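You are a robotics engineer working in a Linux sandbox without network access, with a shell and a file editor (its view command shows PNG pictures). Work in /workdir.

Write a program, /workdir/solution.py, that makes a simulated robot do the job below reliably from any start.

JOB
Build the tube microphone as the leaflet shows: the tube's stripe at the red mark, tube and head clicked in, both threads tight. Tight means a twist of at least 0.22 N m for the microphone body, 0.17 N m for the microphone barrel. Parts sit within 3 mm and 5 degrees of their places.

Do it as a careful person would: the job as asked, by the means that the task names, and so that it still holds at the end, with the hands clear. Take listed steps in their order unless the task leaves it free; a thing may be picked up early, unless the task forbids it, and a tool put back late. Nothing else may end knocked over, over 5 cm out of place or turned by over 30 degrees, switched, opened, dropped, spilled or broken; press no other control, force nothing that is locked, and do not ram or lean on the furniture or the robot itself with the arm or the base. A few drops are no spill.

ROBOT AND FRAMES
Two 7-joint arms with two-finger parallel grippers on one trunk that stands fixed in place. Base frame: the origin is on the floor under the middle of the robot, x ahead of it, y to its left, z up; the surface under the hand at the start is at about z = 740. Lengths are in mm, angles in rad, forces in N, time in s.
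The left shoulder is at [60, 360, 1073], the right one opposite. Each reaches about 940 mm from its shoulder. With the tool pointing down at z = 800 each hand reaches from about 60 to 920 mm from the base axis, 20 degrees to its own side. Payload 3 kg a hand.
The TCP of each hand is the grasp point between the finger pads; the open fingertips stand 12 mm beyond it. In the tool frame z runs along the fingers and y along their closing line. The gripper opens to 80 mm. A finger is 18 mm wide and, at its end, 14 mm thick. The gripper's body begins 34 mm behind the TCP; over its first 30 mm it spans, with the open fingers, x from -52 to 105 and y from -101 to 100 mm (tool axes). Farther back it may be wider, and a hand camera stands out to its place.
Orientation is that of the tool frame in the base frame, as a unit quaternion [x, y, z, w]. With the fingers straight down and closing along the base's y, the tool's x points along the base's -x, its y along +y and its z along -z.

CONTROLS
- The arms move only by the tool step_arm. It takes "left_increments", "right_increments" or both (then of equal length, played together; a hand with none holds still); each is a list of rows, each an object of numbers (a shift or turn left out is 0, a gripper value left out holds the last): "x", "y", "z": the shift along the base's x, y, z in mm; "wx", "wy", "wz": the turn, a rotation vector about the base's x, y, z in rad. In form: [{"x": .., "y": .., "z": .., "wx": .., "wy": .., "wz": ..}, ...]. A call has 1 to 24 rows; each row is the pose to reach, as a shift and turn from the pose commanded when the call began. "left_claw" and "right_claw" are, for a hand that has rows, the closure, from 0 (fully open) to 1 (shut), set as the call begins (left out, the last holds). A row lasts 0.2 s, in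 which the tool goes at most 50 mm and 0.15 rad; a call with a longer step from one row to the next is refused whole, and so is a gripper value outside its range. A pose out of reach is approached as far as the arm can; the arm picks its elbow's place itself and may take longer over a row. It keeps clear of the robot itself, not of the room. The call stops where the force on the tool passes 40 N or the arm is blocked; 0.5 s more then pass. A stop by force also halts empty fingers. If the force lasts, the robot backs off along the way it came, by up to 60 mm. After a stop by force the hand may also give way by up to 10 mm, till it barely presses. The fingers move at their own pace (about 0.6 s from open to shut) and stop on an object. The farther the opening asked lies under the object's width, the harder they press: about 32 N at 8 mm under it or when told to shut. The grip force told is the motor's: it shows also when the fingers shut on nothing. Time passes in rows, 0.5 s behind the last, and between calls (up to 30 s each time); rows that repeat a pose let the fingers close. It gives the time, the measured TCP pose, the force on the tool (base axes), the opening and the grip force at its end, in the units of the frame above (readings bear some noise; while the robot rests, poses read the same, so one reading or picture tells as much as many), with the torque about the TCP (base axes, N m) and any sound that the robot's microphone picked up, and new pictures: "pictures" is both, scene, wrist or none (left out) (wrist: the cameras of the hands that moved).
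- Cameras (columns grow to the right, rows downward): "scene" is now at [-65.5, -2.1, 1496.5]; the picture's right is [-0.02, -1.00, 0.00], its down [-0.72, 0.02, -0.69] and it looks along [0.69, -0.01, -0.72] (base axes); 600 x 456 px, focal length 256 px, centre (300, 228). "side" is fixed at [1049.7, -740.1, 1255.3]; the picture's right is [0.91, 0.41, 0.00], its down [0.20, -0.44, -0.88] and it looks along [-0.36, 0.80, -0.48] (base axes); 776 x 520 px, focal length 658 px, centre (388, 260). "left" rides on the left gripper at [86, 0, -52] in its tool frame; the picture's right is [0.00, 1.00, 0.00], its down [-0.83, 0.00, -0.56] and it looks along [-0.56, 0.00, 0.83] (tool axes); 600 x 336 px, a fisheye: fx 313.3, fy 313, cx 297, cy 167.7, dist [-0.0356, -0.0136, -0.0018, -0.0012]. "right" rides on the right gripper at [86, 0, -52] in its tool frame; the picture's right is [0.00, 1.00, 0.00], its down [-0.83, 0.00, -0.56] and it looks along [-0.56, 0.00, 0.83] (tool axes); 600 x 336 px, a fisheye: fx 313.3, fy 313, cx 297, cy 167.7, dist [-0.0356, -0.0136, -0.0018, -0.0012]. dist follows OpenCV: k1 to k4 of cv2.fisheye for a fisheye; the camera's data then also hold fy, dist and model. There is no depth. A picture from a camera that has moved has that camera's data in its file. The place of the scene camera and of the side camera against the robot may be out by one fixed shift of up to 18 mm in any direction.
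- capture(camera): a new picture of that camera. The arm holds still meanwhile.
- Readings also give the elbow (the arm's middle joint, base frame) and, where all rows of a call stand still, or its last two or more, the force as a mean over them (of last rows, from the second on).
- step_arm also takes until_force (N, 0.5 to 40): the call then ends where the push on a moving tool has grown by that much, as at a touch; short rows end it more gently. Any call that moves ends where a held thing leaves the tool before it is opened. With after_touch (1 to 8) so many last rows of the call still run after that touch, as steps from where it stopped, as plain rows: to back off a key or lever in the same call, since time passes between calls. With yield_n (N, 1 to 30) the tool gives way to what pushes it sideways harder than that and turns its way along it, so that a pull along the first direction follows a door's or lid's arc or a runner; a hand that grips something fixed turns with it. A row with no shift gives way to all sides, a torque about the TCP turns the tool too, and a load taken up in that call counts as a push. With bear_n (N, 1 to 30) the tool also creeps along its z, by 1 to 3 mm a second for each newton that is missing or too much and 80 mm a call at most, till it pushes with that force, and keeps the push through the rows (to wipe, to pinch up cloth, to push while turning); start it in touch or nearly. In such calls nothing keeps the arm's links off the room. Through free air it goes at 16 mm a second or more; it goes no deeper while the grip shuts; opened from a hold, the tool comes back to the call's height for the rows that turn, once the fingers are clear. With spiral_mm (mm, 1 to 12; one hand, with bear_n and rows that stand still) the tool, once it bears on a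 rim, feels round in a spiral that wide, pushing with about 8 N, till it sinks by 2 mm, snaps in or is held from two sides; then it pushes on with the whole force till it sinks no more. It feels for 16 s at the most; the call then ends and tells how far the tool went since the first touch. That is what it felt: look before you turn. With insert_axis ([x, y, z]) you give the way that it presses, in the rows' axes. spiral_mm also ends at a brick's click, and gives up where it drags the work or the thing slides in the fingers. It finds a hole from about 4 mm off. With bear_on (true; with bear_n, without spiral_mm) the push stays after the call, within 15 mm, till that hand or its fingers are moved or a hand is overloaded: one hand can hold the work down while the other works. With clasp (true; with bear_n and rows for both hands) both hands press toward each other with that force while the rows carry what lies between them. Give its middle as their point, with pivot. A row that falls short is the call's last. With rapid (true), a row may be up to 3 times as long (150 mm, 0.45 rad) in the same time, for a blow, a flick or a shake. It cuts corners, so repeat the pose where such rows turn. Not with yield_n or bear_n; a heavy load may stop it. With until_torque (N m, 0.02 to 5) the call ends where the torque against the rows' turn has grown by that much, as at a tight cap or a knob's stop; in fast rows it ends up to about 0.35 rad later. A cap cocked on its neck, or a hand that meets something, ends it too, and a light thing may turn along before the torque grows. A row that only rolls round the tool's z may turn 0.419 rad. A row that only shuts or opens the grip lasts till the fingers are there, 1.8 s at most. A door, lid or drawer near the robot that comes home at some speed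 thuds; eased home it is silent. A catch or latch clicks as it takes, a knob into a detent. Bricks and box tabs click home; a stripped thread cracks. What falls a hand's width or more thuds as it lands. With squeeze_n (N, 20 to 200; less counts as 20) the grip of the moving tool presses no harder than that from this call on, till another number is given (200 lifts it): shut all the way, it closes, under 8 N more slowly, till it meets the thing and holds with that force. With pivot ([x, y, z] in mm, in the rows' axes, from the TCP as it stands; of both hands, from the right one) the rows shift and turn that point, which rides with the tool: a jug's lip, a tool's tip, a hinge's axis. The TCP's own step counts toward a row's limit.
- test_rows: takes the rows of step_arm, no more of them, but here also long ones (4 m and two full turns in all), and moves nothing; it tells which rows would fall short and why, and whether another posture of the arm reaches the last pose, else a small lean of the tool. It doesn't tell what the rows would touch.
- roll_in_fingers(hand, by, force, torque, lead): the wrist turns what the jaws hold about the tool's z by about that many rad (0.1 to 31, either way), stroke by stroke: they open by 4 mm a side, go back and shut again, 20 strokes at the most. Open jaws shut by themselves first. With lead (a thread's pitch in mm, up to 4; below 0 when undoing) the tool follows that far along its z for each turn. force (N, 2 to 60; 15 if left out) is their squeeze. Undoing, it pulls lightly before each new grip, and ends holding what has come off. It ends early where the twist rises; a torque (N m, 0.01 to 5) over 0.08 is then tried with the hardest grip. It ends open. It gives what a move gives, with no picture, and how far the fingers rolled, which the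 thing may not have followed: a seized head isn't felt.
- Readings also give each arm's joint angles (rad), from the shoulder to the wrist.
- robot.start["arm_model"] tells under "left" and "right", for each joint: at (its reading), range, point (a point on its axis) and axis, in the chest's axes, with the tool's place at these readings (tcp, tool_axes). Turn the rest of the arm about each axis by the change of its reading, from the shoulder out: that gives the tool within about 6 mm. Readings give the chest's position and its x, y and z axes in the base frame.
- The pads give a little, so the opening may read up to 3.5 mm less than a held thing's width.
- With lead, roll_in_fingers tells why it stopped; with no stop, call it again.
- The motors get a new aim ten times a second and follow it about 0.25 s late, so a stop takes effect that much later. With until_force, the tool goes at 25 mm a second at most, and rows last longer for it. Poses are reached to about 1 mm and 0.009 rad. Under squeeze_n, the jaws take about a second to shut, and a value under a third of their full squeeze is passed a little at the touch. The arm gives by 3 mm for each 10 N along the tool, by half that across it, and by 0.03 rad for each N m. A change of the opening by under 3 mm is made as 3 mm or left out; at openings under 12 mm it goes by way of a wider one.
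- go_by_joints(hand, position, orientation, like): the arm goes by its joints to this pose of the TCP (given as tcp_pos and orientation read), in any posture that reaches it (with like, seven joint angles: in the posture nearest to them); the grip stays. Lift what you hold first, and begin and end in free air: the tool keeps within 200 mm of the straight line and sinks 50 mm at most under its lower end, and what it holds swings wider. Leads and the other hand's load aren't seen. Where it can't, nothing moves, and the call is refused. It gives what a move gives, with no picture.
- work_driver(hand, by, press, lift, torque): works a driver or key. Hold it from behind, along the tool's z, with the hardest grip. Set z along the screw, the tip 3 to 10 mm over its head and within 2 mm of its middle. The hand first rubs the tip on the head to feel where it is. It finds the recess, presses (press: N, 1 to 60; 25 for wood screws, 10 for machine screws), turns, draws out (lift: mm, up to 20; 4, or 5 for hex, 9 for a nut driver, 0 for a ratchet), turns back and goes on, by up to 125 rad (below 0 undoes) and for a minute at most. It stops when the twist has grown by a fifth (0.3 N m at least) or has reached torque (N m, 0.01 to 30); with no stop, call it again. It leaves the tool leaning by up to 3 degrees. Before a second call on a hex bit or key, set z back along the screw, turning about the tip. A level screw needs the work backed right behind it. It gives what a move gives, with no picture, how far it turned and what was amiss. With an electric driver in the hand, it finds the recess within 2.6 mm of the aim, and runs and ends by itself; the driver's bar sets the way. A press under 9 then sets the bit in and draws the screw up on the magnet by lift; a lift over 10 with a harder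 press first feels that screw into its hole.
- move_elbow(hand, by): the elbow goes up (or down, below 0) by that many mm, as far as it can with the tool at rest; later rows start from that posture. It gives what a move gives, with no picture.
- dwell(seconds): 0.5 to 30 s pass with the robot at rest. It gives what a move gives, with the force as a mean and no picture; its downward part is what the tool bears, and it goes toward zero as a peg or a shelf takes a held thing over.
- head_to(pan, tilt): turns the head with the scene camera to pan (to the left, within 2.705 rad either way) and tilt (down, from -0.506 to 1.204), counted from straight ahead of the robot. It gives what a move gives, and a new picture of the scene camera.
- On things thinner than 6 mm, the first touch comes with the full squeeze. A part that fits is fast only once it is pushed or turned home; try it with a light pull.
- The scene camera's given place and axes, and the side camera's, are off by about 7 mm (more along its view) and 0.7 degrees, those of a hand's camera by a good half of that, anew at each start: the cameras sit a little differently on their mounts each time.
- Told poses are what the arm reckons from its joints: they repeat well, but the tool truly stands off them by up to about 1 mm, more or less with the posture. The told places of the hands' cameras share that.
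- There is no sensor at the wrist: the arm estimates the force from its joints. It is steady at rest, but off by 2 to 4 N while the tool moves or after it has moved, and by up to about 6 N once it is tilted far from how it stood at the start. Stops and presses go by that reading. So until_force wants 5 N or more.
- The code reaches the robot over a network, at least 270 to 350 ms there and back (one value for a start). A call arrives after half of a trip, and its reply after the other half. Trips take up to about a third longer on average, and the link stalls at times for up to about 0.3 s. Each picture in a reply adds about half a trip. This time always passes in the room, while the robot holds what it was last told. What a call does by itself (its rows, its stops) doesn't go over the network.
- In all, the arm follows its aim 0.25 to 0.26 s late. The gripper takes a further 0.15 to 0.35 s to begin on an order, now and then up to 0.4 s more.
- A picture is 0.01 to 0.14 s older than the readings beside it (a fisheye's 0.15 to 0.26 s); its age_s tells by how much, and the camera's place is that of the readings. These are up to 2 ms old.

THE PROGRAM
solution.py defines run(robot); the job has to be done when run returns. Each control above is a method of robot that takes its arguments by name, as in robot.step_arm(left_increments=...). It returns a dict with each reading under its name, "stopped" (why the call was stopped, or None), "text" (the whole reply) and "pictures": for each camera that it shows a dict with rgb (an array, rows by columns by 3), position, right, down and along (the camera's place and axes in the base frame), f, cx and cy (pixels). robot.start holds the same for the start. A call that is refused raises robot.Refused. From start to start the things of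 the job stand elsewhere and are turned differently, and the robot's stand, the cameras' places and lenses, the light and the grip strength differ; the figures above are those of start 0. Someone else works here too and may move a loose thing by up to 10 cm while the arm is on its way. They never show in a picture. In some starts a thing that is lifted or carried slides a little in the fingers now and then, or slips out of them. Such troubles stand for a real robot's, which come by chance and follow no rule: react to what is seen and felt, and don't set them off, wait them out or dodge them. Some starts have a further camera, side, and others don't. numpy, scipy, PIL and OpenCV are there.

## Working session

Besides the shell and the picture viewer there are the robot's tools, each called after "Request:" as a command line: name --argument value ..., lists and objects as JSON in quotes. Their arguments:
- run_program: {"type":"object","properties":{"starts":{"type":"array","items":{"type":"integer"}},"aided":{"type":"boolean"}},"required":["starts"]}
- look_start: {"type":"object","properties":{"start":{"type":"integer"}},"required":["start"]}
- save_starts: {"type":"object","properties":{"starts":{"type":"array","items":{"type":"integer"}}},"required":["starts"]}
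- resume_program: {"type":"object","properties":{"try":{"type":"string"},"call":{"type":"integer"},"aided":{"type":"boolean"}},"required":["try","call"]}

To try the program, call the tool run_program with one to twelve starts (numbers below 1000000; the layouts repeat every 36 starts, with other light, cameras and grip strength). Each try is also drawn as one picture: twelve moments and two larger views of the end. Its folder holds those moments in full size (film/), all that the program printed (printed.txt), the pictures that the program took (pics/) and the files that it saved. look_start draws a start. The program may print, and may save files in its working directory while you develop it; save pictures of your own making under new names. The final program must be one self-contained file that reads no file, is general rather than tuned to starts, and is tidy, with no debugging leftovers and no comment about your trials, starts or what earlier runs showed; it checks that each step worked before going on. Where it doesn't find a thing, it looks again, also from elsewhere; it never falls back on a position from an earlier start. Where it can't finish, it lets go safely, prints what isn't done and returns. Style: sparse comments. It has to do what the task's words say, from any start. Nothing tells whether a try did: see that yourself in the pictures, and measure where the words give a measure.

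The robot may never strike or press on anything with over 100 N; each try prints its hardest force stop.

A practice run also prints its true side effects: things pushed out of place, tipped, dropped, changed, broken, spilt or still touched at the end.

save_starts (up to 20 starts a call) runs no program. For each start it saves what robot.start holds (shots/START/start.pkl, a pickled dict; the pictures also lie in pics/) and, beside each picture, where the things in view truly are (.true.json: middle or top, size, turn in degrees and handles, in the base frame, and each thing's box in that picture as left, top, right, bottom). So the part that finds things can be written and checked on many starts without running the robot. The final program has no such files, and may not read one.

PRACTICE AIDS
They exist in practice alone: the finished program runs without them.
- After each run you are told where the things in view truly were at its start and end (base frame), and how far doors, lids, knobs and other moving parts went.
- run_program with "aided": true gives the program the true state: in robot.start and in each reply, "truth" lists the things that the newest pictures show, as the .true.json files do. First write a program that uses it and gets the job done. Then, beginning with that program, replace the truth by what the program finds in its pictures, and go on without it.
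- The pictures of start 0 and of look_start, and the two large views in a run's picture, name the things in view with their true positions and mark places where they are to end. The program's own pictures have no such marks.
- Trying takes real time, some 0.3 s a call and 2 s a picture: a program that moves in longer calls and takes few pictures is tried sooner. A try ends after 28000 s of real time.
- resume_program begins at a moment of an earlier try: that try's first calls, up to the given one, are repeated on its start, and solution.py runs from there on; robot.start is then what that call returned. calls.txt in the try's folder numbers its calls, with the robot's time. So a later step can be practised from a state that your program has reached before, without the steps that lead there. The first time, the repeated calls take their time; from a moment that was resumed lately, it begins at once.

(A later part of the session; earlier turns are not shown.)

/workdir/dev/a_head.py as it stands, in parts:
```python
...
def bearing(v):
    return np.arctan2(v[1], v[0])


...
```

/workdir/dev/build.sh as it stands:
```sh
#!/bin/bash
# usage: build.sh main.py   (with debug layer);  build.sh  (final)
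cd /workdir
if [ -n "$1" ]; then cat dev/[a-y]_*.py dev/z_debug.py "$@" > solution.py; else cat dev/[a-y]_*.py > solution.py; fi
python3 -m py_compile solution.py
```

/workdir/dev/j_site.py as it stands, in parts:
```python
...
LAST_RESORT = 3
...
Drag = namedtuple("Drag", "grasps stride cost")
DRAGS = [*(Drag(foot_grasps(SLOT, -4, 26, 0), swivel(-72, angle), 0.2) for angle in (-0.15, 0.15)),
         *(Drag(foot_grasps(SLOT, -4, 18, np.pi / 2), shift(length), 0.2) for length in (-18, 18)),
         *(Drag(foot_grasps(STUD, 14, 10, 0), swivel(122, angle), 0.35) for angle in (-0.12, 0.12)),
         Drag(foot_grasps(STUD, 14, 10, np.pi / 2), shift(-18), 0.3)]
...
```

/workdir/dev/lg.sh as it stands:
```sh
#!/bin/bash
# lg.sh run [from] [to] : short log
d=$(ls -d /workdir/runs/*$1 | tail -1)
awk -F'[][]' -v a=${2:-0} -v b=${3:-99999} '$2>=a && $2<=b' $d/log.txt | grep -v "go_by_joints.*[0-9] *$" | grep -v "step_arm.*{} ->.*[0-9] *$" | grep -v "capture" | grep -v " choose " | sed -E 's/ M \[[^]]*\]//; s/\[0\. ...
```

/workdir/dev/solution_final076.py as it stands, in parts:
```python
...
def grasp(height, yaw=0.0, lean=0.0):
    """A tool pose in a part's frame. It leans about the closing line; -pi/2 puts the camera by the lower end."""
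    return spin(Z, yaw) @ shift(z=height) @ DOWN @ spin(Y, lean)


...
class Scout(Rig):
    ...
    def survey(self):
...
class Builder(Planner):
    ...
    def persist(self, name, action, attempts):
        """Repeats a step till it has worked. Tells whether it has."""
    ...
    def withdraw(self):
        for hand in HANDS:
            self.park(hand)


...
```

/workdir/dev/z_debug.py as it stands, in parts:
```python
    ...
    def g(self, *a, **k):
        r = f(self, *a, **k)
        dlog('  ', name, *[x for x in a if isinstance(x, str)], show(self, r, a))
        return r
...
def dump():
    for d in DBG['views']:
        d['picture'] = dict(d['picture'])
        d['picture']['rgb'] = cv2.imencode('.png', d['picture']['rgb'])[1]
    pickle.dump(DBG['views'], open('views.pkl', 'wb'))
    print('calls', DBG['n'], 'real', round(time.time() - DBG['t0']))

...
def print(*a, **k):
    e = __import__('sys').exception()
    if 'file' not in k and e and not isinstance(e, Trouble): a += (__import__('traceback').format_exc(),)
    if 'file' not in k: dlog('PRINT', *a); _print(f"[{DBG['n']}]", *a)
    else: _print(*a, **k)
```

View /tmp/a.png

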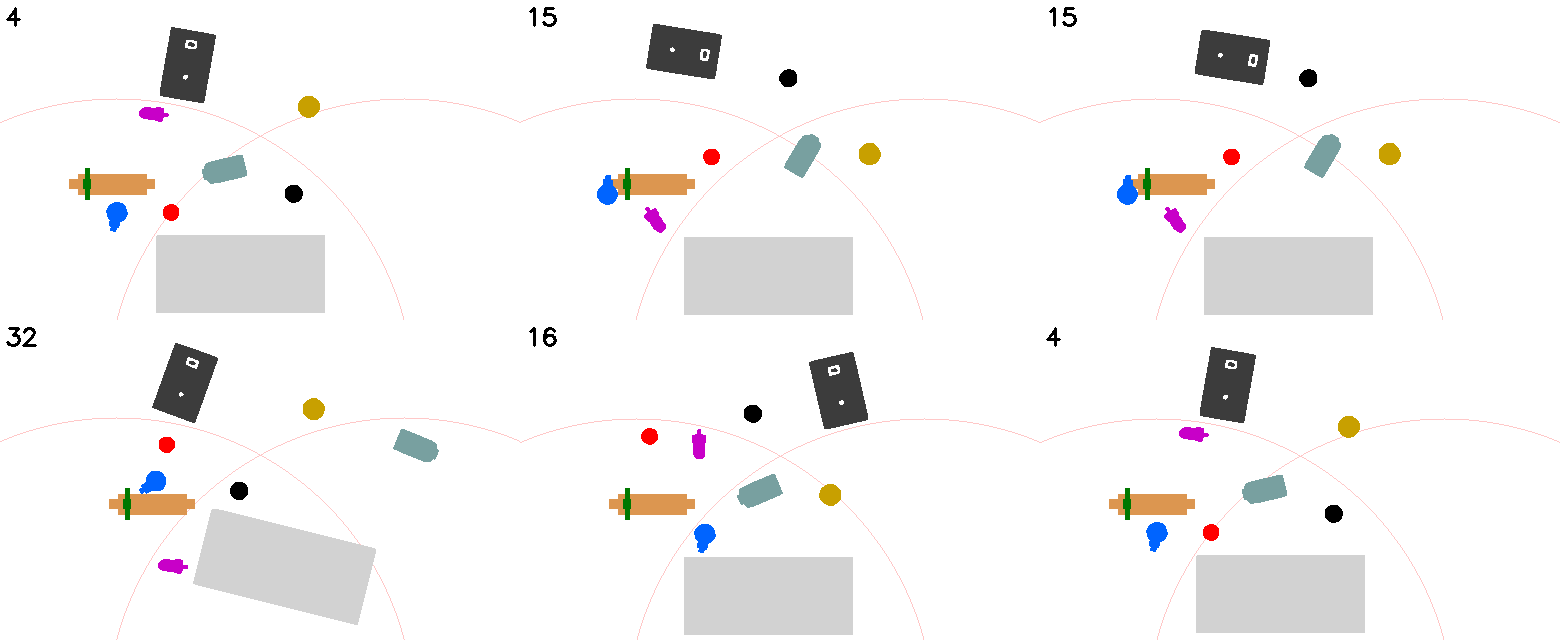

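```bash
cd /workdir/dev; cat z_debug.py; cat > main_f.py <<'EOF'
def run(robot):
    job = Builder(robot)
    plain = job.foot_grasp
    def forced(drag, way):
        far = Drag([drag.grasps[0]._replace(cost=99)] + [g for g in drag.grasps if g.cost >= LAST_RESORT], drag.stride, drag.cost)
        c = plain(far, way) if job.caution < 0.35 else plain(drag, way)
        if c and job.caution < 0.35:
            G = way[0] @ c.grasp.pose
            print('GRASP', [d is drag for d in DRAGS].index(True), c.hand, 'cost', round(c.grasp.cost, 2), 'z', G[:3, 2].round(2), 'y', G[:3, 1].round(2), 'from', way[0][:2, 3].round(), round(np.degrees(bearing(way[0][:, 0]))), 'to', way[-1][:2, 3].round(), round(np.degrees(bearing(way[-1][:, 0]))))
        return c
    job.foot_grasp = forced
    drag = job.drag_foot
    def told(d, n):
        r = drag(d, n); F = job.things['foot']
        print('  ->', r, F[:2, 3].round(), round(np.degrees(bearing(F[:, 0]))), 'width', job.widths)
        return r
    job.drag_foot = told
    try:
        job.survey(); job.persist('foot', job.place_foot, 4); job.withdraw()
    finally: dump()
EOF
./build.sh dev/main_f.py
```

```text
# ================================================================ DEBUG (dev only)
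import pickle, time, re, copy
np.set_printoptions(precision=2, suppress=True, linewidth=200)
DBG = dict(n=0, views=[], log=None, truth={}, t0=time.time())
def dlog(*a):
    if DBG['log'] is None: DBG['log'] = open('log.txt', 'w')
    print(f"[{DBG['n']}]", *a, file=DBG['log'], flush=True)
_call = Rig.call
def _dcall(self, control, **k):
    try: r = _call(self, control, **k)
    except Refusal as e:
        dlog('REFUSED', e, k.get('hand'), np.array(k.get('like', 0)), 'from', self.joints(k.get('hand', 'left'))); DBG['refused'] = DBG.get('refused', 0) + 1; raise
    DBG['n'] += 1
    hand = k.get('hand') or k.get('camera') or ('left' if 'left_increments' in k else 'right')
    opts = {a: (round(b, 2) if isinstance(b, float) else b) for a, b in k.items() if not a.endswith('increments') and a not in ('position', 'like', 'orientation', 'hand', 'camera') and (a, b) != ('squeeze_n', 200)}
    rows = k.get(hand + '_increments')
    way = np.array([rows[-1].get(c, 0) for c in ('x', 'y', 'z', 'wx', 'wy', 'wz')]) if rows else ''
    extra = [l for l in r['text'].split('\n') if not re.match(r'(left_|right_|time_s|chest|head pan)', l)] if control != 'capture' else []
    g = self.reading
    if not DBG.get('quiet') or r['stopped']: dlog(f"t{g['time_s']:.0f}", control, hand, way, opts, '->', np.array(g[hand + '_tcp_pos']), 'F', np.array(g[hand + '_ft_force']), 'M', np.array(g[hand + '_moment']), 'w', g[hand + '_grip_width'], g[hand + '_finger_force'], re.sub(r"\w+ joints allow[^]]*]|the commanded pose.*|stops so far: \d+, the hardest at \d+ N", '', ' '.join(extra)))
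    for t in r.get('truth', ()):
        DBG['truth'][t['name']] = t
    return r
Rig.call = _dcall
_look = Rig.look
def _dlook(self, hand):
    v = _look(self, hand)
    v.n, v.fits = DBG['n'], []
    DBG['views'].append(dict(n=v.n, hand=hand, picture=v.picture, mount=v.mount, opening=v.opening, cast=v.cast, fits=v.fits,
                             things=dict(self.things), held=dict(self.held), at=dict(self.at), truth=dict(DBG['truth'])))
    return v
Rig.look = _dlook
_fit = fit
def fit(shape, T, views, freedom, frame=None, others=()):
    R, share = _fit(shape, T, views, freedom, frame, others)
    axes = np.eye(3) if frame is None else frame[:3, :3]
    if len(views) == 1 and hasattr(views[0], 'fits'):
        name = next((n for n, s in SHAPES.items() if s is shape), 'group')
        v = views[0]
        v.fits.append((name, R, share, v.project(put(R, visible_outline(v, shape, R, others)[0])), __import__('sys')._getframe(1).f_code.co_name))
        if v.fits[-1][-1] != 'settle' and __import__('sys')._getframe(3).f_code.co_name != '<lambda>' and (v.fits[-1][-1] != '<lambda>' or freedom[4] + freedom[5] < 0.05):
            dlog('   fit', name, v.fits[-1][-1], f'{share:.2f}', 'at', R[:3, 3], 'moved', (R[:3, 3] - T[:3, 3]) @ axes, np.degrees(rotvec(R[:3, :3] @ T[:3, :3].T) @ axes))
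    return R, share
def _wrap(cls, name, show=lambda self, r, a: ''):
    f = getattr(cls, name)
    def g(self, *a, **k):
        r = f(self, *a, **k)
        dlog('  ', name, *[x for x in a if isinstance(x, str)], show(self, r, a))
        return r
    setattr(cls, name, g)
_P = lambda T: f"{T[:3, 3]} hd {np.degrees(bearing(T[:, 2 if T[2, 2] < .99 else 0])):.0f} tilt {np.degrees(np.arccos(np.clip(T[2, 2], -1, 1))):.0f}"
_wrap(Search, 'best', lambda s, r, a: f'{s.name} q {r[1]:.2f} {_P(r[0])}')
_wrap(Scout, 'spot', lambda s, r, a: f'{r} {_P(s.things[a[0]])}')
_wrap(Hands, 'choose', lambda s, r, a: r and f'{r.hand} w{r.grasp.width} cost {r.grasp.cost:.2f}')
_stripe = stripe_in
def stripe_in(p, f):
    r = _stripe(p, f); dlog('   stripe', np.degrees(r[0]).round(1), round(r[1], 2), [(round(np.degrees(a)), round(float(b), 2)) for a, b in (peak(x.filled(0)) for x in p)]); return r
_swing = swing_in
def swing_in(views, name, *a):
    r = _swing(views, name, *a); r and dlog('   swing_in', name, r); return r
def TR(name):
    t = DBG['truth'].get({'foot':'microphone foot','washer':'shock washer','ring':'tube damper ring','body':'microphone body','tube':'microphone tube','barrel':'microphone barrel','head':'capsule head','shield':'pop shield'}[name])
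    return t and f"TRUE {name} {t['centre']} yaw {t['yaw']} tilt {t['tilt']} z {t['foot_top_z']}"
def checkpoint(job, tag):
    dlog('CHECKPOINT', tag)
    pickle.dump({k: v for k, v in job.__dict__.items() if k not in ('robot', 'reading', 'fences')} | dict(n=DBG['n'], fence_ends=[b.ends for b in job.fences], reading={k: v for k, v in job.reading.items() if k != 'pictures'}, arms=None, model={k: job.reading.get(k) for k in ('arm_model', 'chest position')}), open(f'cp_{DBG["n"]}_{tag}.pkl', 'wb'))
def restore(robot, cls, blob):
    import base64
    st = pickle.loads(base64.b64decode(blob))
    robot.start.update({k: v for k, v in st['model'].items() if k not in robot.start})
    cls.camera_ahead = lambda s, h: 0
    job = cls(robot); DBG['n'] = st.pop('n')
    job.fences = [Box(*e) for e in st.pop('fence_ends')]
    for k in ('arms', 'model', 'reading'): st.pop(k)
    job.__dict__.update(st)
    return job
def dump():
    for d in DBG['views']:
        d['picture'] = dict(d['picture'])
        d['picture']['rgb'] = cv2.imencode('.png', d['picture']['rgb'])[1]
    pickle.dump(DBG['views'], open('views.pkl', 'wb'))
    print('calls', DBG['n'], 'real', round(time.time() - DBG['t0']))

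_wrap(Builder, 'height', lambda s, r, a: f'{s.held[a[0]][0]} {r:.1f}')
_wrap(Builder, 'stands_at', lambda s, r, a: f'{r:.1f} {TR(a[0])}')
_wrap(Planner, 'foot_course', lambda s, r, a: f'{_P(s.things["foot"])} -> ' + str([([d is drag for d in DRAGS].index(True), len(way) - 1, _P(way[-1])) for drag, way in r]))
_wrap(Hands, 'push_clear'); _wrap(Hands, 'put_down'); _wrap(Hands, 'hand_over')
_tw = Builder.twist
def _twist(self, hand):
    DBG['quiet'] = True; r = _tw(self, hand); DBG['quiet'] = False; DBG.setdefault('tw', []).append(r); return r
Builder.twist = _twist
_wrap(Builder, 'tighten', lambda s, r, a: f"{r} {DBG.pop('tw')}")
_persist = Builder.persist
def _dpersist(self, name, *a):
    checkpoint(self, name); r = _persist(self, name, *a); dlog('DONE', name, r, TR(name)); return r
_wrap(Scout, 'sight_work', lambda s, r, a: f"{_P(s.things['foot'])} {TR('foot')}")
_wrap(Hands, 'check_load', lambda s, r, a: f"{s.held[a[0]][0]} at {inv(s.held[a[0]][1])[:3, 3]} z {s.held[a[0]][1][:3, 2]} {TR(s.held[a[0]][0])}")
_wrap(Builder, 'pluck_ring', lambda s, r, a: r)
_wrap(Scout, 'confirm', lambda s, r, a: f"{r} {a[0] in s.things and _P(s.things[a[0]])} {TR(a[0])}"); _wrap(Hands, 'lower')
Builder.persist = _dpersist
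_print = print
def print(*a, **k):
    e = __import__('sys').exception()
    if 'file' not in k and e and not isinstance(e, Trouble): a += (__import__('traceback').format_exc(),)
    if 'file' not in k: dlog('PRINT', *a); _print(f"[{DBG['n']}]", *a)
    else: _print(*a, **k)
```

Request:
run_program --starts '[412,4,9,21,30,35]'

```text
start 412: the program crashed; ended at 83 s after 29 calls; force stops 0; side effects: none; picture: runs/077_start412/film.png
truly, at the start (base frame, mm): microphone foot middle [789.0, -120.0, 762.0], turned 15.0 degrees; shock washer middle [816.0, 68.0, 747.0], turned 46.0 degrees; tube damper ring middle [759.0, 326.0, 746.0], turned 134.0 degrees; pop shield middle [590.0, 382.0, 852.0], turned 90.0 degrees; microphone body middle [613.0, -126.0, 764.0], turned 97.0 degrees; microphone tube middle [739.0, 202.0, 756.0], turned -174.0 degrees; microphone barrel middle [620.0, 53.0, 766.0], turned -67.0 degrees; capsule head middle [504.0, 190.0, 765.0], turned 168.0 degrees; leaflet middle [361.0, 30.0, 873.0], turned 90.0 degrees
truly, at the end (base frame, mm): microphone foot middle [789.0, -120.0, 762.0], turned 15.0 degrees; shock washer middle [816.0, 68.0, 747.0], turned 46.0 degrees; tube damper ring middle [759.0, 326.0, 746.0], turned 134.0 degrees; pop shield middle [590.0, 382.0, 852.0], turned 90.0 degrees; microphone body middle [613.0, -126.0, 764.0], turned 97.0 degrees; microphone tube middle [739.0, 202.0, 756.0], turned -174.0 degrees; microphone barrel middle [620.0, 53.0, 766.0], turned -67.0 degrees; capsule head middle [504.0, 190.0, 765.0], turned 168.0 degrees; drum head middle [440.0, -605.0, 809.0], turned -90.0 degrees; leaflet middle [361.0, 30.0, 873.0], turned 90.0 degrees
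); job.persist('foot', job.place_foot, 4); job.withdraw()
                  ~~~~~~~~~~~^^^^^^^^^^^^^^^^^^^^^^^^^^^
  File "solution.py", line 2245, in _dpersist
    checkpoint(self, name); r = _persist(self, name, *a); dlog('DONE', name, r, TR(name)); return r
    ~~~~~~~~~~^^^^^^^^^^^^
  File "solution.py", line 2216, in checkpoint
    pickle.dump({k: v for k, v in job.__dict__.items() if k not in ('robot', 'reading', 'fences')} | dict(n=DBG['n'], fence_ends=[b.ends for b in job.fences], reading={k: v for k, v in job.reading.items() if k != 'pictures'}, arms=None, model={k: job.reading.get(k) for k in ('arm_model', 'chest position')}), open(f'cp_{DBG["n"]}_{tag}.pkl', 'wb'))
    ~~~~~~~~~~~^^^^^^^^^^^^^^^^^^^^^^^^^^^^^^^^^^^^^^^^^^^^^^^^^^^^^^^^^^^^^^^^^^^^^^^^^^^^^^^^^^^^^^^^^^^^^^^^^^^^^^^^^^^^^^^^^^^^^^^^^^^^^^^^^^^^^^^^^^^^^^^^^^^^^^^^^^^^^^^^^^^^^^^^^^^^^^^^^^^^^^^^^^^^^^^^^^^^^^^^^^^^^^^^^^^^^^^^^^^^^^^^^^^^^^^^^^^^^^^^^^^^^^^^^^^^^^^^^^^^^^^^^^^^^^^^^^^^^^^^^^^^^^^^^^^^^^^^^^^^^^^^^^^^^^^^^^^^^^^^^^^^^^^^^^^^^^
AttributeError: Can't get local object 'run.<locals>.forced'

Traceback (most recent call last):
  File "solution.py", line 2275, in run
    job.survey(); job.persist('foot', job.place_foot, 4); job.withdraw()
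                  ~~~~~~~~~~~^^^^^^^^^^^^^^^^^^^^^^^^^^^
  File "solution.py", line 2245, in _dpersist
    checkpoint(self, name); r = _persist(self, name, *a); dlog('DONE', name, r, TR(name)); return r
    ~~~~~~~~~~^^^^^^^^^^^^
  File "solution.py", line 2216, in checkpoint
    pickle.dump({k: v for k, v in job.__dict__.items() if k not in ('robot', 'reading', 'fences')} | dict(n=DBG['n'], fence_ends=[b.ends for b in job.fences], reading={k: v for k, v in job.reading.items() if k != 'pictures'}, arms=None, model={k: job.reading.get(k) for k in ('arm_model', 'chest position')}), open(f'cp_{DBG["n"]}_{tag}.pkl', 'wb'))
    ~~~~~~~~~~~^^^^^^^^^^^^^^^^^^^^^^^^^^^^^^^^^^^^^^^^^^^^^^^^^^^^^^^^^^^^^^^^^^^^^^^^^^^^^^^^^^^^^^^^^^^^^^^^^^^^^^^^^^^^^^^^^^^^^^^^^^^^^^^^^^^^^^^^^^^^^^^^^^^^^^^^^^^^^^^^^^^^^^^^^^^^^^^^^^^^^^^^^^^^^^^^^^^^^^^^^^^^^^^^^^^^^^^^^^^^^^^^^^^^^^^^^^^^^^^^^^^^^^^^^^^^^^^^^^^^^^^^^^^^^^^^^^^^^^^^^^^^^^^^^^^^^^^^^^^^^^^^^^^^^^^^^^^^^^^^^^^^^^^^^^^^^^
AttributeError: Can't get local object 'run.<locals>.forced'

start 4: the program crashed; ended at 82 s after 29 calls; force stops 0; side effects: none; picture: runs/077_start4/film.png
truly, at the start (base frame, mm): microphone foot middle [816.0, 110.0, 762.0], turned -10.0 degrees; shock washer middle [566.0, -84.0, 747.0], turned -119.0 degrees; tube damper ring middle [519.0, 222.0, 746.0], turned -53.0 degrees; pop shield middle [590.0, 432.0, 852.0], turned 90.0 degrees; microphone body middle [783.0, -122.0, 764.0], turned 177.0 degrees; microphone tube middle [765.0, 266.0, 756.0], turned 137.0 degrees; microphone barrel middle [625.0, 90.0, 766.0], turned -77.0 degrees; capsule head middle [508.0, 360.0, 765.0], turned 168.0 degrees; leaflet middle [365.0, 48.0, 873.0], turned 90.0 degrees
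truly, at the end (base frame, mm): microphone foot middle [816.0, 110.0, 762.0], turned -10.0 degrees; shock washer middle [566.0, -84.0, 747.0], turned -119.0 degrees; tube damper ring middle [519.0, 222.0, 746.0], turned -53.0 degrees; pop shield middle [590.0, 432.0, 852.0], turned 90.0 degrees; microphone body middle [783.0, -122.0, 764.0], turned 177.0 degrees; microphone tube middle [765.0, 266.0, 756.0], turned 137.0 degrees; microphone barrel middle [625.0, 90.0, 766.0], turned -77.0 degrees; capsule head middle [508.0, 360.0, 765.0], turned 168.0 degrees; drum head middle [440.0, -555.0, 809.0], turned -90.0 degrees; leaflet middle [365.0, 48.0, 873.0], turned 90.0 degrees
); job.persist('foot', job.place_foot, 4); job.withdraw()
                  ~~~~~~~~~~~^^^^^^^^^^^^^^^^^^^^^^^^^^^
  File "solution.py", line 2245, in _dpersist
    checkpoint(self, name); r = _persist(self, name, *a); dlog('DONE', name, r, TR(name)); return r
    ~~~~~~~~~~^^^^^^^^^^^^
  File "solution.py", line 2216, in checkpoint
    pickle.dump({k: v for k, v in job.__dict__.items() if k not in ('robot', 'reading', 'fences')} | dict(n=DBG['n'], fence_ends=[b.ends for b in job.fences], reading={k: v for k, v in job.reading.items() if k != 'pictures'}, arms=None, model={k: job.reading.get(k) for k in ('arm_model', 'chest position')}), open(f'cp_{DBG["n"]}_{tag}.pkl', 'wb'))
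    ~~~~~~~~~~~^^^^^^^^^^^^^^^^^^^^^^^^^^^^^^^^^^^^^^^^^^^^^^^^^^^^^^^^^^^^^^^^^^^^^^^^^^^^^^^^^^^^^^^^^^^^^^^^^^^^^^^^^^^^^^^^^^^^^^^^^^^^^^^^^^^^^^^^^^^^^^^^^^^^^^^^^^^^^^^^^^^^^^^^^^^^^^^^^^^^^^^^^^^^^^^^^^^^^^^^^^^^^^^^^^^^^^^^^^^^^^^^^^^^^^^^^^^^^^^^^^^^^^^^^^^^^^^^^^^^^^^^^^^^^^^^^^^^^^^^^^^^^^^^^^^^^^^^^^^^^^^^^^^^^^^^^^^^^^^^^^^^^^^^^^^^^^
AttributeError: Can't get local object 'run.<locals>.forced'

Traceback (most recent call last):
  File "solution.py", line 2275, in run
    job.survey(); job.persist('foot', job.place_foot, 4); job.withdraw()
                  ~~~~~~~~~~~^^^^^^^^^^^^^^^^^^^^^^^^^^^
  File "solution.py", line 2245, in _dpersist
    checkpoint(self, name); r = _persist(self, name, *a); dlog('DONE', name, r, TR(name)); return r
    ~~~~~~~~~~^^^^^^^^^^^^
  File "solution.py", line 2216, in checkpoint
    pickle.dump({k: v for k, v in job.__dict__.items() if k not in ('robot', 'reading', 'fences')} | dict(n=DBG['n'], fence_ends=[b.ends for b in job.fences], reading={k: v for k, v in job.reading.items() if k != 'pictures'}, arms=None, model={k: job.reading.get(k) for k in ('arm_model', 'chest position')}), open(f'cp_{DBG["n"]}_{tag}.pkl', 'wb'))
    ~~~~~~~~~~~^^^^^^^^^^^^^^^^^^^^^^^^^^^^^^^^^^^^^^^^^^^^^^^^^^^^^^^^^^^^^^^^^^^^^^^^^^^^^^^^^^^^^^^^^^^^^^^^^^^^^^^^^^^^^^^^^^^^^^^^^^^^^^^^^^^^^^^^^^^^^^^^^^^^^^^^^^^^^^^^^^^^^^^^^^^^^^^^^^^^^^^^^^^^^^^^^^^^^^^^^^^^^^^^^^^^^^^^^^^^^^^^^^^^^^^^^^^^^^^^^^^^^^^^^^^^^^^^^^^^^^^^^^^^^^^^^^^^^^^^^^^^^^^^^^^^^^^^^^^^^^^^^^^^^^^^^^^^^^^^^^^^^^^^^^^^^^
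AttributeError: Can't get local object 'run.<locals>.forced'

start 9: the program crashed; ended at 84 s after 29 calls; force stops 0; side effects: none; picture: runs/077_start9/film.png
truly, at the start (base frame, mm): microphone foot middle [768.0, 1.0, 762.0], turned -86.0 degrees; shock washer middle [677.0, -182.0, 747.0], turned 158.0 degrees; tube damper ring middle [754.0, -157.0, 746.0], turned -82.0 degrees; pop shield middle [590.0, 332.0, 852.0], turned 90.0 degrees; microphone body middle [542.0, -41.0, 764.0], turned 86.0 degrees; microphone tube middle [801.0, 160.0, 756.0], turned -35.0 degrees; microphone barrel middle [593.0, -328.0, 766.0], turned 76.0 degrees; capsule head middle [748.0, 295.0, 765.0], turned -139.0 degrees; leaflet middle [368.0, -16.0, 873.0], turned 89.0 degrees; drum head middle [440.0, -655.0, 809.0], turned -90.0 degrees
truly, at the end (base frame, mm): microphone foot middle [768.0, 1.0, 762.0], turned -86.0 degrees; shock washer middle [677.0, -182.0, 747.0], turned 158.0 degrees; tube damper ring middle [754.0, -157.0, 746.0], turned -82.0 degrees; pop shield middle [590.0, 332.0, 852.0], turned 90.0 degrees; microphone body middle [542.0, -41.0, 764.0], turned 86.0 degrees; microphone tube middle [801.0, 160.0, 756.0], turned -35.0 degrees; microphone barrel middle [593.0, -328.0, 766.0], turned 76.0 degrees; capsule head middle [748.0, 295.0, 765.0], turned -139.0 degrees; drum head middle [440.0, -655.0, 809.0], turned -90.0 degrees
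); job.persist('foot', job.place_foot, 4); job.withdraw()
                  ~~~~~~~~~~~^^^^^^^^^^^^^^^^^^^^^^^^^^^
  File "solution.py", line 2245, in _dpersist
    checkpoint(self, name); r = _persist(self, name, *a); dlog('DONE', name, r, TR(name)); return r
    ~~~~~~~~~~^^^^^^^^^^^^
  File "solution.py", line 2216, in checkpoint
    pickle.dump({k: v for k, v in job.__dict__.items() if k not in ('robot', 'reading', 'fences')} | dict(n=DBG['n'], fence_ends=[b.ends for b in job.fences], reading={k: v for k, v in job.reading.items() if k != 'pictures'}, arms=None, model={k: job.reading.get(k) for k in ('arm_model', 'chest position')}), open(f'cp_{DBG["n"]}_{tag}.pkl', 'wb'))
    ~~~~~~~~~~~^^^^^^^^^^^^^^^^^^^^^^^^^^^^^^^^^^^^^^^^^^^^^^^^^^^^^^^^^^^^^^^^^^^^^^^^^^^^^^^^^^^^^^^^^^^^^^^^^^^^^^^^^^^^^^^^^^^^^^^^^^^^^^^^^^^^^^^^^^^^^^^^^^^^^^^^^^^^^^^^^^^^^^^^^^^^^^^^^^^^^^^^^^^^^^^^^^^^^^^^^^^^^^^^^^^^^^^^^^^^^^^^^^^^^^^^^^^^^^^^^^^^^^^^^^^^^^^^^^^^^^^^^^^^^^^^^^^^^^^^^^^^^^^^^^^^^^^^^^^^^^^^^^^^^^^^^^^^^^^^^^^^^^^^^^^^^^
AttributeError: Can't get local object 'run.<locals>.forced'

Traceback (most recent call last):
  File "solution.py", line 2275, in run
    job.survey(); job.persist('foot', job.place_foot, 4); job.withdraw()
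                  ~~~~~~~~~~~^^^^^^^^^^^^^^^^^^^^^^^^^^^
  File "solution.py", line 2245, in _dpersist
    checkpoint(self, name); r = _persist(self, name, *a); dlog('DONE', name, r, TR(name)); return r
    ~~~~~~~~~~^^^^^^^^^^^^
  File "solution.py", line 2216, in checkpoint
    pickle.dump({k: v for k, v in job.__dict__.items() if k not in ('robot', 'reading', 'fences')} | dict(n=DBG['n'], fence_ends=[b.ends for b in job.fences], reading={k: v for k, v in job.reading.items() if k != 'pictures'}, arms=None, model={k: job.reading.get(k) for k in ('arm_model', 'chest position')}), open(f'cp_{DBG["n"]}_{tag}.pkl', 'wb'))
    ~~~~~~~~~~~^^^^^^^^^^^^^^^^^^^^^^^^^^^^^^^^^^^^^^^^^^^^^^^^^^^^^^^^^^^^^^^^^^^^^^^^^^^^^^^^^^^^^^^^^^^^^^^^^^^^^^^^^^^^^^^^^^^^^^^^^^^^^^^^^^^^^^^^^^^^^^^^^^^^^^^^^^^^^^^^^^^^^^^^^^^^^^^^^^^^^^^^^^^^^^^^^^^^^^^^^^^^^^^^^^^^^^^^^^^^^^^^^^^^^^^^^^^^^^^^^^^^^^^^^^^^^^^^^^^^^^^^^^^^^^^^^^^^^^^^^^^^^^^^^^^^^^^^^^^^^^^^^^^^^^^^^^^^^^^^^^^^^^^^^^^^^^
AttributeError: Can't get local object 'run.<locals>.forced'

start 21: the program crashed; ended at 76 s after 26 calls; force stops 0; side effects: none; picture: runs/077_start21/film.png
truly, at the start (base frame, mm): microphone foot middle [763.0, -55.0, 762.0], turned -52.0 degrees; shock washer middle [675.0, -273.0, 747.0], turned -131.0 degrees; tube damper ring middle [711.0, 108.0, 746.0], turned -103.0 degrees; pop shield middle [590.0, 332.0, 852.0], turned 90.0 degrees; microphone body middle [569.0, -41.0, 764.0], turned 26.0 degrees; microphone tube middle [542.0, 187.0, 756.0], turned 150.0 degrees; microphone barrel middle [553.0, -216.0, 766.0], turned -137.0 degrees; capsule head middle [763.0, 226.0, 765.0], turned -177.0 degrees; leaflet middle [396.0, 93.0, 873.0], turned 86.0 degrees
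truly, at the end (base frame, mm): microphone foot middle [763.0, -55.0, 762.0], turned -52.0 degrees; shock washer middle [675.0, -273.0, 747.0], turned -131.0 degrees; tube damper ring middle [711.0, 108.0, 746.0], turned -103.0 degrees; pop shield middle [590.0, 332.0, 852.0], turned 90.0 degrees; microphone body middle [569.0, -41.0, 764.0], turned 26.0 degrees; microphone tube middle [542.0, 187.0, 756.0], turned 150.0 degrees; microphone barrel middle [553.0, -216.0, 766.0], turned -137.0 degrees; capsule head middle [763.0, 226.0, 765.0], turned -177.0 degrees; leaflet middle [396.0, 93.0, 873.0], turned 86.0 degrees
); job.persist('foot', job.place_foot, 4); job.withdraw()
                  ~~~~~~~~~~~^^^^^^^^^^^^^^^^^^^^^^^^^^^
  File "solution.py", line 2245, in _dpersist
    checkpoint(self, name); r = _persist(self, name, *a); dlog('DONE', name, r, TR(name)); return r
    ~~~~~~~~~~^^^^^^^^^^^^
  File "solution.py", line 2216, in checkpoint
    pickle.dump({k: v for k, v in job.__dict__.items() if k not in ('robot', 'reading', 'fences')} | dict(n=DBG['n'], fence_ends=[b.ends for b in job.fences], reading={k: v for k, v in job.reading.items() if k != 'pictures'}, arms=None, model={k: job.reading.get(k) for k in ('arm_model', 'chest position')}), open(f'cp_{DBG["n"]}_{tag}.pkl', 'wb'))
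    ~~~~~~~~~~~^^^^^^^^^^^^^^^^^^^^^^^^^^^^^^^^^^^^^^^^^^^^^^^^^^^^^^^^^^^^^^^^^^^^^^^^^^^^^^^^^^^^^^^^^^^^^^^^^^^^^^^^^^^^^^^^^^^^^^^^^^^^^^^^^^^^^^^^^^^^^^^^^^^^^^^^^^^^^^^^^^^^^^^^^^^^^^^^^^^^^^^^^^^^^^^^^^^^^^^^^^^^^^^^^^^^^^^^^^^^^^^^^^^^^^^^^^^^^^^^^^^^^^^^^^^^^^^^^^^^^^^^^^^^^^^^^^^^^^^^^^^^^^^^^^^^^^^^^^^^^^^^^^^^^^^^^^^^^^^^^^^^^^^^^^^^^^
AttributeError: Can't get local object 'run.<locals>.forced'

Traceback (most recent call last):
  File "solution.py", line 2275, in run
    job.survey(); job.persist('foot', job.place_foot, 4); job.withdraw()
                  ~~~~~~~~~~~^^^^^^^^^^^^^^^^^^^^^^^^^^^
  File "solution.py", line 2245, in _dpersist
    checkpoint(self, name); r = _persist(self, name, *a); dlog('DONE', name, r, TR(name)); return r
    ~~~~~~~~~~^^^^^^^^^^^^
  File "solution.py", line 2216, in checkpoint
    pickle.dump({k: v for k, v in job.__dict__.items() if k not in ('robot', 'reading', 'fences')} | dict(n=DBG['n'], fence_ends=[b.ends for b in job.fences], reading={k: v for k, v in job.reading.items() if k != 'pictures'}, arms=None, model={k: job.reading.get(k) for k in ('arm_model', 'chest position')}), open(f'cp_{DBG["n"]}_{tag}.pkl', 'wb'))
    ~~~~~~~~~~~^^^^^^^^^^^^^^^^^^^^^^^^^^^^^^^^^^^^^^^^^^^^^^^^^^^^^^^^^^^^^^^^^^^^^^^^^^^^^^^^^^^^^^^^^^^^^^^^^^^^^^^^^^^^^^^^^^^^^^^^^^^^^^^^^^^^^^^^^^^^^^^^^^^^^^^^^^^^^^^^^^^^^^^^^^^^^^^^^^^^^^^^^^^^^^^^^^^^^^^^^^^^^^^^^^^^^^^^^^^^^^^^^^^^^^^^^^^^^^^^^^^^^^^^^^^^^^^^^^^^^^^^^^^^^^^^^^^^^^^^^^^^^^^^^^^^^^^^^^^^^^^^^^^^^^^^^^^^^^^^^^^^^^^^^^^^^^
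AttributeError: Can't get local object 'run.<locals>.forced'

start 30: the program crashed; ended at 84 s after 29 calls; force stops 0; side effects: none; picture: runs/077_start30/film.png
truly, at the start (base frame, mm): microphone foot middle [742.0, 53.0, 762.0], turned -28.0 degrees; shock washer middle [728.0, -249.0, 747.0], turned 13.0 degrees; tube damper ring middle [600.0, 81.0, 746.0], turned 12.0 degrees; pop shield middle [590.0, 382.0, 852.0], turned 90.0 degrees; microphone body middle [533.0, 94.0, 764.0], turned 5.0 degrees; microphone tube middle [537.0, 262.0, 758.0], turned -153.0 degrees; microphone barrel middle [654.0, -139.0, 766.0], turned -48.0 degrees; capsule head middle [502.0, 358.0, 765.0], turned 93.0 degrees; leaflet middle [363.0, 67.0, 873.0], turned 92.0 degrees
truly, at the end (base frame, mm): microphone foot middle [742.0, 53.0, 762.0], turned -28.0 degrees; shock washer middle [728.0, -249.0, 747.0], turned 13.0 degrees; tube damper ring middle [600.0, 81.0, 746.0], turned 12.0 degrees; pop shield middle [590.0, 382.0, 852.0], turned 90.0 degrees; microphone body middle [533.0, 94.0, 764.0], turned 5.0 degrees; microphone tube middle [537.0, 262.0, 758.0], turned -153.0 degrees; microphone barrel middle [654.0, -139.0, 766.0], turned -48.0 degrees; capsule head middle [502.0, 358.0, 765.0], turned 93.0 degrees; leaflet middle [363.0, 67.0, 873.0], turned 92.0 degrees; drum head middle [440.0, -605.0, 809.0], turned -90.0 degrees
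); job.persist('foot', job.place_foot, 4); job.withdraw()
                  ~~~~~~~~~~~^^^^^^^^^^^^^^^^^^^^^^^^^^^
  File "solution.py", line 2245, in _dpersist
    checkpoint(self, name); r = _persist(self, name, *a); dlog('DONE', name, r, TR(name)); return r
    ~~~~~~~~~~^^^^^^^^^^^^
  File "solution.py", line 2216, in checkpoint
    pickle.dump({k: v for k, v in job.__dict__.items() if k not in ('robot', 'reading', 'fences')} | dict(n=DBG['n'], fence_ends=[b.ends for b in job.fences], reading={k: v for k, v in job.reading.items() if k != 'pictures'}, arms=None, model={k: job.reading.get(k) for k in ('arm_model', 'chest position')}), open(f'cp_{DBG["n"]}_{tag}.pkl', 'wb'))
    ~~~~~~~~~~~^^^^^^^^^^^^^^^^^^^^^^^^^^^^^^^^^^^^^^^^^^^^^^^^^^^^^^^^^^^^^^^^^^^^^^^^^^^^^^^^^^^^^^^^^^^^^^^^^^^^^^^^^^^^^^^^^^^^^^^^^^^^^^^^^^^^^^^^^^^^^^^^^^^^^^^^^^^^^^^^^^^^^^^^^^^^^^^^^^^^^^^^^^^^^^^^^^^^^^^^^^^^^^^^^^^^^^^^^^^^^^^^^^^^^^^^^^^^^^^^^^^^^^^^^^^^^^^^^^^^^^^^^^^^^^^^^^^^^^^^^^^^^^^^^^^^^^^^^^^^^^^^^^^^^^^^^^^^^^^^^^^^^^^^^^^^^^
AttributeError: Can't get local object 'run.<locals>.forced'

Traceback (most recent call last):
  File "solution.py", line 2275, in run
    job.survey(); job.persist('foot', job.place_foot, 4); job.withdraw()
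                  ~~~~~~~~~~~^^^^^^^^^^^^^^^^^^^^^^^^^^^
  File "solution.py", line 2245, in _dpersist
    checkpoint(self, name); r = _persist(self, name, *a); dlog('DONE', name, r, TR(name)); return r
    ~~~~~~~~~~^^^^^^^^^^^^
  File "solution.py", line 2216, in checkpoint
    pickle.dump({k: v for k, v in job.__dict__.items() if k not in ('robot', 'reading', 'fences')} | dict(n=DBG['n'], fence_ends=[b.ends for b in job.fences], reading={k: v for k, v in job.reading.items() if k != 'pictures'}, arms=None, model={k: job.reading.get(k) for k in ('arm_model', 'chest position')}), open(f'cp_{DBG["n"]}_{tag}.pkl', 'wb'))
    ~~~~~~~~~~~^^^^^^^^^^^^^^^^^^^^^^^^^^^^^^^^^^^^^^^^^^^^^^^^^^^^^^^^^^^^^^^^^^^^^^^^^^^^^^^^^^^^^^^^^^^^^^^^^^^^^^^^^^^^^^^^^^^^^^^^^^^^^^^^^^^^^^^^^^^^^^^^^^^^^^^^^^^^^^^^^^^^^^^^^^^^^^^^^^^^^^^^^^^^^^^^^^^^^^^^^^^^^^^^^^^^^^^^^^^^^^^^^^^^^^^^^^^^^^^^^^^^^^^^^^^^^^^^^^^^^^^^^^^^^^^^^^^^^^^^^^^^^^^^^^^^^^^^^^^^^^^^^^^^^^^^^^^^^^^^^^^^^^^^^^^^^^
AttributeError: Can't get local object 'run.<locals>.forced'

start 35: the program crashed; ended at 86 s after 30 calls; force stops 0; side effects: none; picture: runs/077_start35/film.png
truly, at the start (base frame, mm): microphone foot middle [771.0, -119.0, 762.0], turned 102.0 degrees; shock washer middle [658.0, 162.0, 747.0], turned 23.0 degrees; tube damper ring middle [572.0, 256.0, 746.0], turned -87.0 degrees; pop shield middle [590.0, 482.0, 852.0], turned 90.0 degrees; microphone body middle [804.0, 154.0, 764.0], turned 98.0 degrees; microphone tube middle [843.0, 228.0, 756.0], turned -109.0 degrees; microphone barrel middle [620.0, 55.0, 766.0], turned 108.0 degrees; capsule head middle [648.0, 261.0, 765.0], turned -85.0 degrees; leaflet middle [356.0, 76.0, 873.0], turned 91.0 degrees; drum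 head middle [440.0, -505.0, 809.0], turned -90.0 degrees
truly, at the end (base frame, mm): microphone foot middle [771.0, -119.0, 762.0], turned 102.0 degrees; shock washer middle [658.0, 162.0, 747.0], turned 23.0 degrees; tube damper ring middle [572.0, 256.0, 746.0], turned -87.0 degrees; pop shield middle [590.0, 482.0, 852.0], turned 90.0 degrees; microphone body middle [804.0, 154.0, 764.0], turned 98.0 degrees; microphone tube middle [843.0, 228.0, 756.0], turned -109.0 degrees; microphone barrel middle [620.0, 55.0, 766.0], turned 108.0 degrees; capsule head middle [648.0, 261.0, 765.0], turned -85.0 degrees; drum head middle [440.0, -505.0, 809.0], turned -90.0 degrees; drum shell middle [495.0, -790.0, 790.0], turned -90.0 degrees
); job.persist('foot', job.place_foot, 4); job.withdraw()
                  ~~~~~~~~~~~^^^^^^^^^^^^^^^^^^^^^^^^^^^
  File "solution.py", line 2245, in _dpersist
    checkpoint(self, name); r = _persist(self, name, *a); dlog('DONE', name, r, TR(name)); return r
    ~~~~~~~~~~^^^^^^^^^^^^
  File "solution.py", line 2216, in checkpoint
    pickle.dump({k: v for k, v in job.__dict__.items() if k not in ('robot', 'reading', 'fences')} | dict(n=DBG['n'], fence_ends=[b.ends for b in job.fences], reading={k: v for k, v in job.reading.items() if k != 'pictures'}, arms=None, model={k: job.reading.get(k) for k in ('arm_model', 'chest position')}), open(f'cp_{DBG["n"]}_{tag}.pkl', 'wb'))
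    ~~~~~~~~~~~^^^^^^^^^^^^^^^^^^^^^^^^^^^^^^^^^^^^^^^^^^^^^^^^^^^^^^^^^^^^^^^^^^^^^^^^^^^^^^^^^^^^^^^^^^^^^^^^^^^^^^^^^^^^^^^^^^^^^^^^^^^^^^^^^^^^^^^^^^^^^^^^^^^^^^^^^^^^^^^^^^^^^^^^^^^^^^^^^^^^^^^^^^^^^^^^^^^^^^^^^^^^^^^^^^^^^^^^^^^^^^^^^^^^^^^^^^^^^^^^^^^^^^^^^^^^^^^^^^^^^^^^^^^^^^^^^^^^^^^^^^^^^^^^^^^^^^^^^^^^^^^^^^^^^^^^^^^^^^^^^^^^^^^^^^^^^^
AttributeError: Can't get local object 'run.<locals>.forced'

Traceback (most recent call last):
  File "solution.py", line 2275, in run
    job.survey(); job.persist('foot', job.place_foot, 4); job.withdraw()
                  ~~~~~~~~~~~^^^^^^^^^^^^^^^^^^^^^^^^^^^
  File "solution.py", line 2245, in _dpersist
    checkpoint(self, name); r = _persist(self, name, *a); dlog('DONE', name, r, TR(name)); return r
    ~~~~~~~~~~^^^^^^^^^^^^
  File "solution.py", line 2216, in checkpoint
    pickle.dump({k: v for k, v in job.__dict__.items() if k not in ('robot', 'reading', 'fences')} | dict(n=DBG['n'], fence_ends=[b.ends for b in job.fences], reading={k: v for k, v in job.reading.items() if k != 'pictures'}, arms=None, model={k: job.reading.get(k) for k in ('arm_model', 'chest position')}), open(f'cp_{DBG["n"]}_{tag}.pkl', 'wb'))
    ~~~~~~~~~~~^^^^^^^^^^^^^^^^^^^^^^^^^^^^^^^^^^^^^^^^^^^^^^^^^^^^^^^^^^^^^^^^^^^^^^^^^^^^^^^^^^^^^^^^^^^^^^^^^^^^^^^^^^^^^^^^^^^^^^^^^^^^^^^^^^^^^^^^^^^^^^^^^^^^^^^^^^^^^^^^^^^^^^^^^^^^^^^^^^^^^^^^^^^^^^^^^^^^^^^^^^^^^^^^^^^^^^^^^^^^^^^^^^^^^^^^^^^^^^^^^^^^^^^^^^^^^^^^^^^^^^^^^^^^^^^^^^^^^^^^^^^^^^^^^^^^^^^^^^^^^^^^^^^^^^^^^^^^^^^^^^^^^^^^^^^^^^
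AttributeError: Can't get local object 'run.<locals>.forced'
```

```bash
cd /workdir/dev; cat > main_f.py <<'EOF'
class Forced(Builder):
    def foot_grasp(job, drag, way):
        far = Drag([drag.grasps[0]._replace(cost=99)] + [g for g in drag.grasps if g.cost >= LAST_RESORT], drag.stride, drag.cost)
        c = super().foot_grasp(far if job.caution < 0.35 else drag, way)
        if c and job.caution < 0.35:
            G = way[0] @ c.grasp.pose
            print('GRASP', [d is drag for d in DRAGS].index(True), c.hand, 'cost', round(c.grasp.cost, 2), 'z', G[:3, 2].round(2), 'y', G[:3, 1].round(2), 'from', way[0][:2, 3].round(), round(np.degrees(bearing(way[0][:, 0]))), 'to', way[-1][:2, 3].round(), round(np.degrees(bearing(way[-1][:, 0]))))
        return c
    def drag_foot(job, d, n):
        r = super().drag_foot(d, n); F = job.things['foot']
        print('  ->', r, F[:2, 3].round(), round(np.degrees(bearing(F[:, 0]))), 'width', job.widths)
        return r
def run(robot):
    job = Forced(robot)
    try:
        job.survey(); job.persist('foot', job.place_foot, 4); job.withdraw()
    finally: dump()
EOF
./build.sh dev/main_f.py
```

```text
(no output)
```

Request:
run_program --starts '[412,4]'

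```text
start 412: the program ran to its end; ended at 205 s after 86 calls; force stops 0; side effects: none; picture: runs/078_start412/film.png
truly, at the start (base frame, mm): microphone foot middle [789.0, -120.0, 762.0], turned 15.0 degrees; shock washer middle [816.0, 68.0, 747.0], turned 46.0 degrees; tube damper ring middle [759.0, 326.0, 746.0], turned 134.0 degrees; pop shield middle [590.0, 382.0, 852.0], turned 90.0 degrees; microphone body middle [613.0, -126.0, 764.0], turned 97.0 degrees; microphone tube middle [739.0, 202.0, 756.0], turned -174.0 degrees; microphone barrel middle [620.0, 53.0, 766.0], turned -67.0 degrees; capsule head middle [504.0, 190.0, 765.0], turned 168.0 degrees; leaflet middle [361.0, 30.0, 873.0], turned 90.0 degrees
truly, at the end (base frame, mm): microphone foot middle [702.0, -94.0, 762.0], turned -71.0 degrees; shock washer middle [816.0, 68.0, 747.0], turned 46.0 degrees; tube damper ring middle [759.0, 326.0, 746.0], turned 134.0 degrees; pop shield middle [590.0, 382.0, 852.0], turned 90.0 degrees; microphone body middle [613.0, -126.0, 764.0], turned 97.0 degrees; microphone tube middle [739.0, 202.0, 756.0], turned -174.0 degrees; microphone barrel middle [620.0, 53.0, 766.0], turned -67.0 degrees; capsule head middle [504.0, 190.0, 765.0], turned 168.0 degrees; drum head middle [440.0, -605.0, 809.0], turned -90.0 degrees
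[29] GRASP 0 right cost 4.12 z [ 0.66  0.18 -0.73] y [ 0.26 -0.97  0.  ] from [ 790. -120.] 15 to [ 743. -206.] -71
[57]   -> True [ 742. -204.] -70 width {'right': 25.8}
[57] GRASP 2 right cost 4.12 z [ 0.64  0.23 -0.73] y [ 0.34 -0.94 -0.  ] from [ 742. -204.] -70 to [699. -85.] -70
[83]   -> True [701. -93.] -71 width {'right': 18.0}
[86] calls 86 real 207

start 4: the program ran to its end; ended at 237 s after 110 calls; force stops 0; side effects: none; picture: runs/078_start4/film.png
truly, at the start (base frame, mm): microphone foot middle [816.0, 110.0, 762.0], turned -10.0 degrees; shock washer middle [566.0, -84.0, 747.0], turned -119.0 degrees; tube damper ring middle [519.0, 222.0, 746.0], turned -53.0 degrees; pop shield middle [590.0, 432.0, 852.0], turned 90.0 degrees; microphone body middle [783.0, -122.0, 764.0], turned 177.0 degrees; microphone tube middle [765.0, 266.0, 756.0], turned 137.0 degrees; microphone barrel middle [625.0, 90.0, 766.0], turned -77.0 degrees; capsule head middle [508.0, 360.0, 765.0], turned 168.0 degrees; leaflet middle [365.0, 48.0, 873.0], turned 90.0 degrees
truly, at the end (base frame, mm): microphone foot middle [747.0, 128.0, 762.0], turned 8.0 degrees; shock washer middle [566.0, -84.0, 747.0], turned -119.0 degrees; tube damper ring middle [519.0, 222.0, 746.0], turned -53.0 degrees; pop shield middle [590.0, 432.0, 852.0], turned 90.0 degrees; microphone body middle [783.0, -122.0, 764.0], turned 177.0 degrees; microphone tube middle [765.0, 266.0, 756.0], turned 137.0 degrees; microphone barrel middle [625.0, 90.0, 766.0], turned -77.0 degrees; capsule head middle [508.0, 360.0, 765.0], turned 168.0 degrees; drum head middle [440.0, -555.0, 809.0], turned -90.0 degrees
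[29] GRASP 6 left cost 3.6 z [ 0.28 -0.42 -0.87] y [ 0.95 -0.02  0.32] from [816. 111.] -9 to [781. 117.] -9
[45] Trouble with the foot: the foot has slipped out of the fingers.
[68] GRASP 1 left cost 4.12 z [ 0.67 -0.11 -0.73] y [-0.16 -0.99  0.  ] from [798. 114.] -9 to [798. 135.] 8
[88]   -> True [798. 135.] 8 width {'left': 26.0}
[88] GRASP 2 left cost 4.12 z [ 0.1  -0.67 -0.73] y [-0.99 -0.14  0.  ] from [798. 135.] 8 to [745. 127.] 8
[108]   -> True [748. 129.] 8 width {'left': 18.0}
[110] calls 110 real 212
```

```bash
cd /workdir/dev; W=260 ./lg.sh 078_start4 33 48 | grep -v " fit "
```

```text
[35] sight_work [816.88 110.88 739.9 ] hd -10 tilt 0 None
[39] t100 step_arm left [ 6.91 -10.46 -21.63 0. 0. 0. ] {'until_force': 12} -> [784.2 116.7 783.4] F [-1.5 -0.5 0. ] w 26.1 0.1 
[40] t102 step_arm left {'left_claw': 0.97} -> [784. 116.5 783.9] F [-1. -1.2 0.2] w 12.8 43.5 
[43] t106 step_arm left [-17.74 3.04 -0. 0. 0. 0. ] {} -> [751.7 124.9 792.2] F [-1.8 -0.3 -1. ] w 2.1 0.0 stopped in row 3 (left hand): the held thing left the tool; 
[44] t108 step_arm left {'left_claw': 0.68} -> [751.8 124.8 792.3] F [-1.5 -0.5 -1.3] w 26.1 0.1 
[45] PRINT Trouble with the foot: the foot has slipped out of the fingers.
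```

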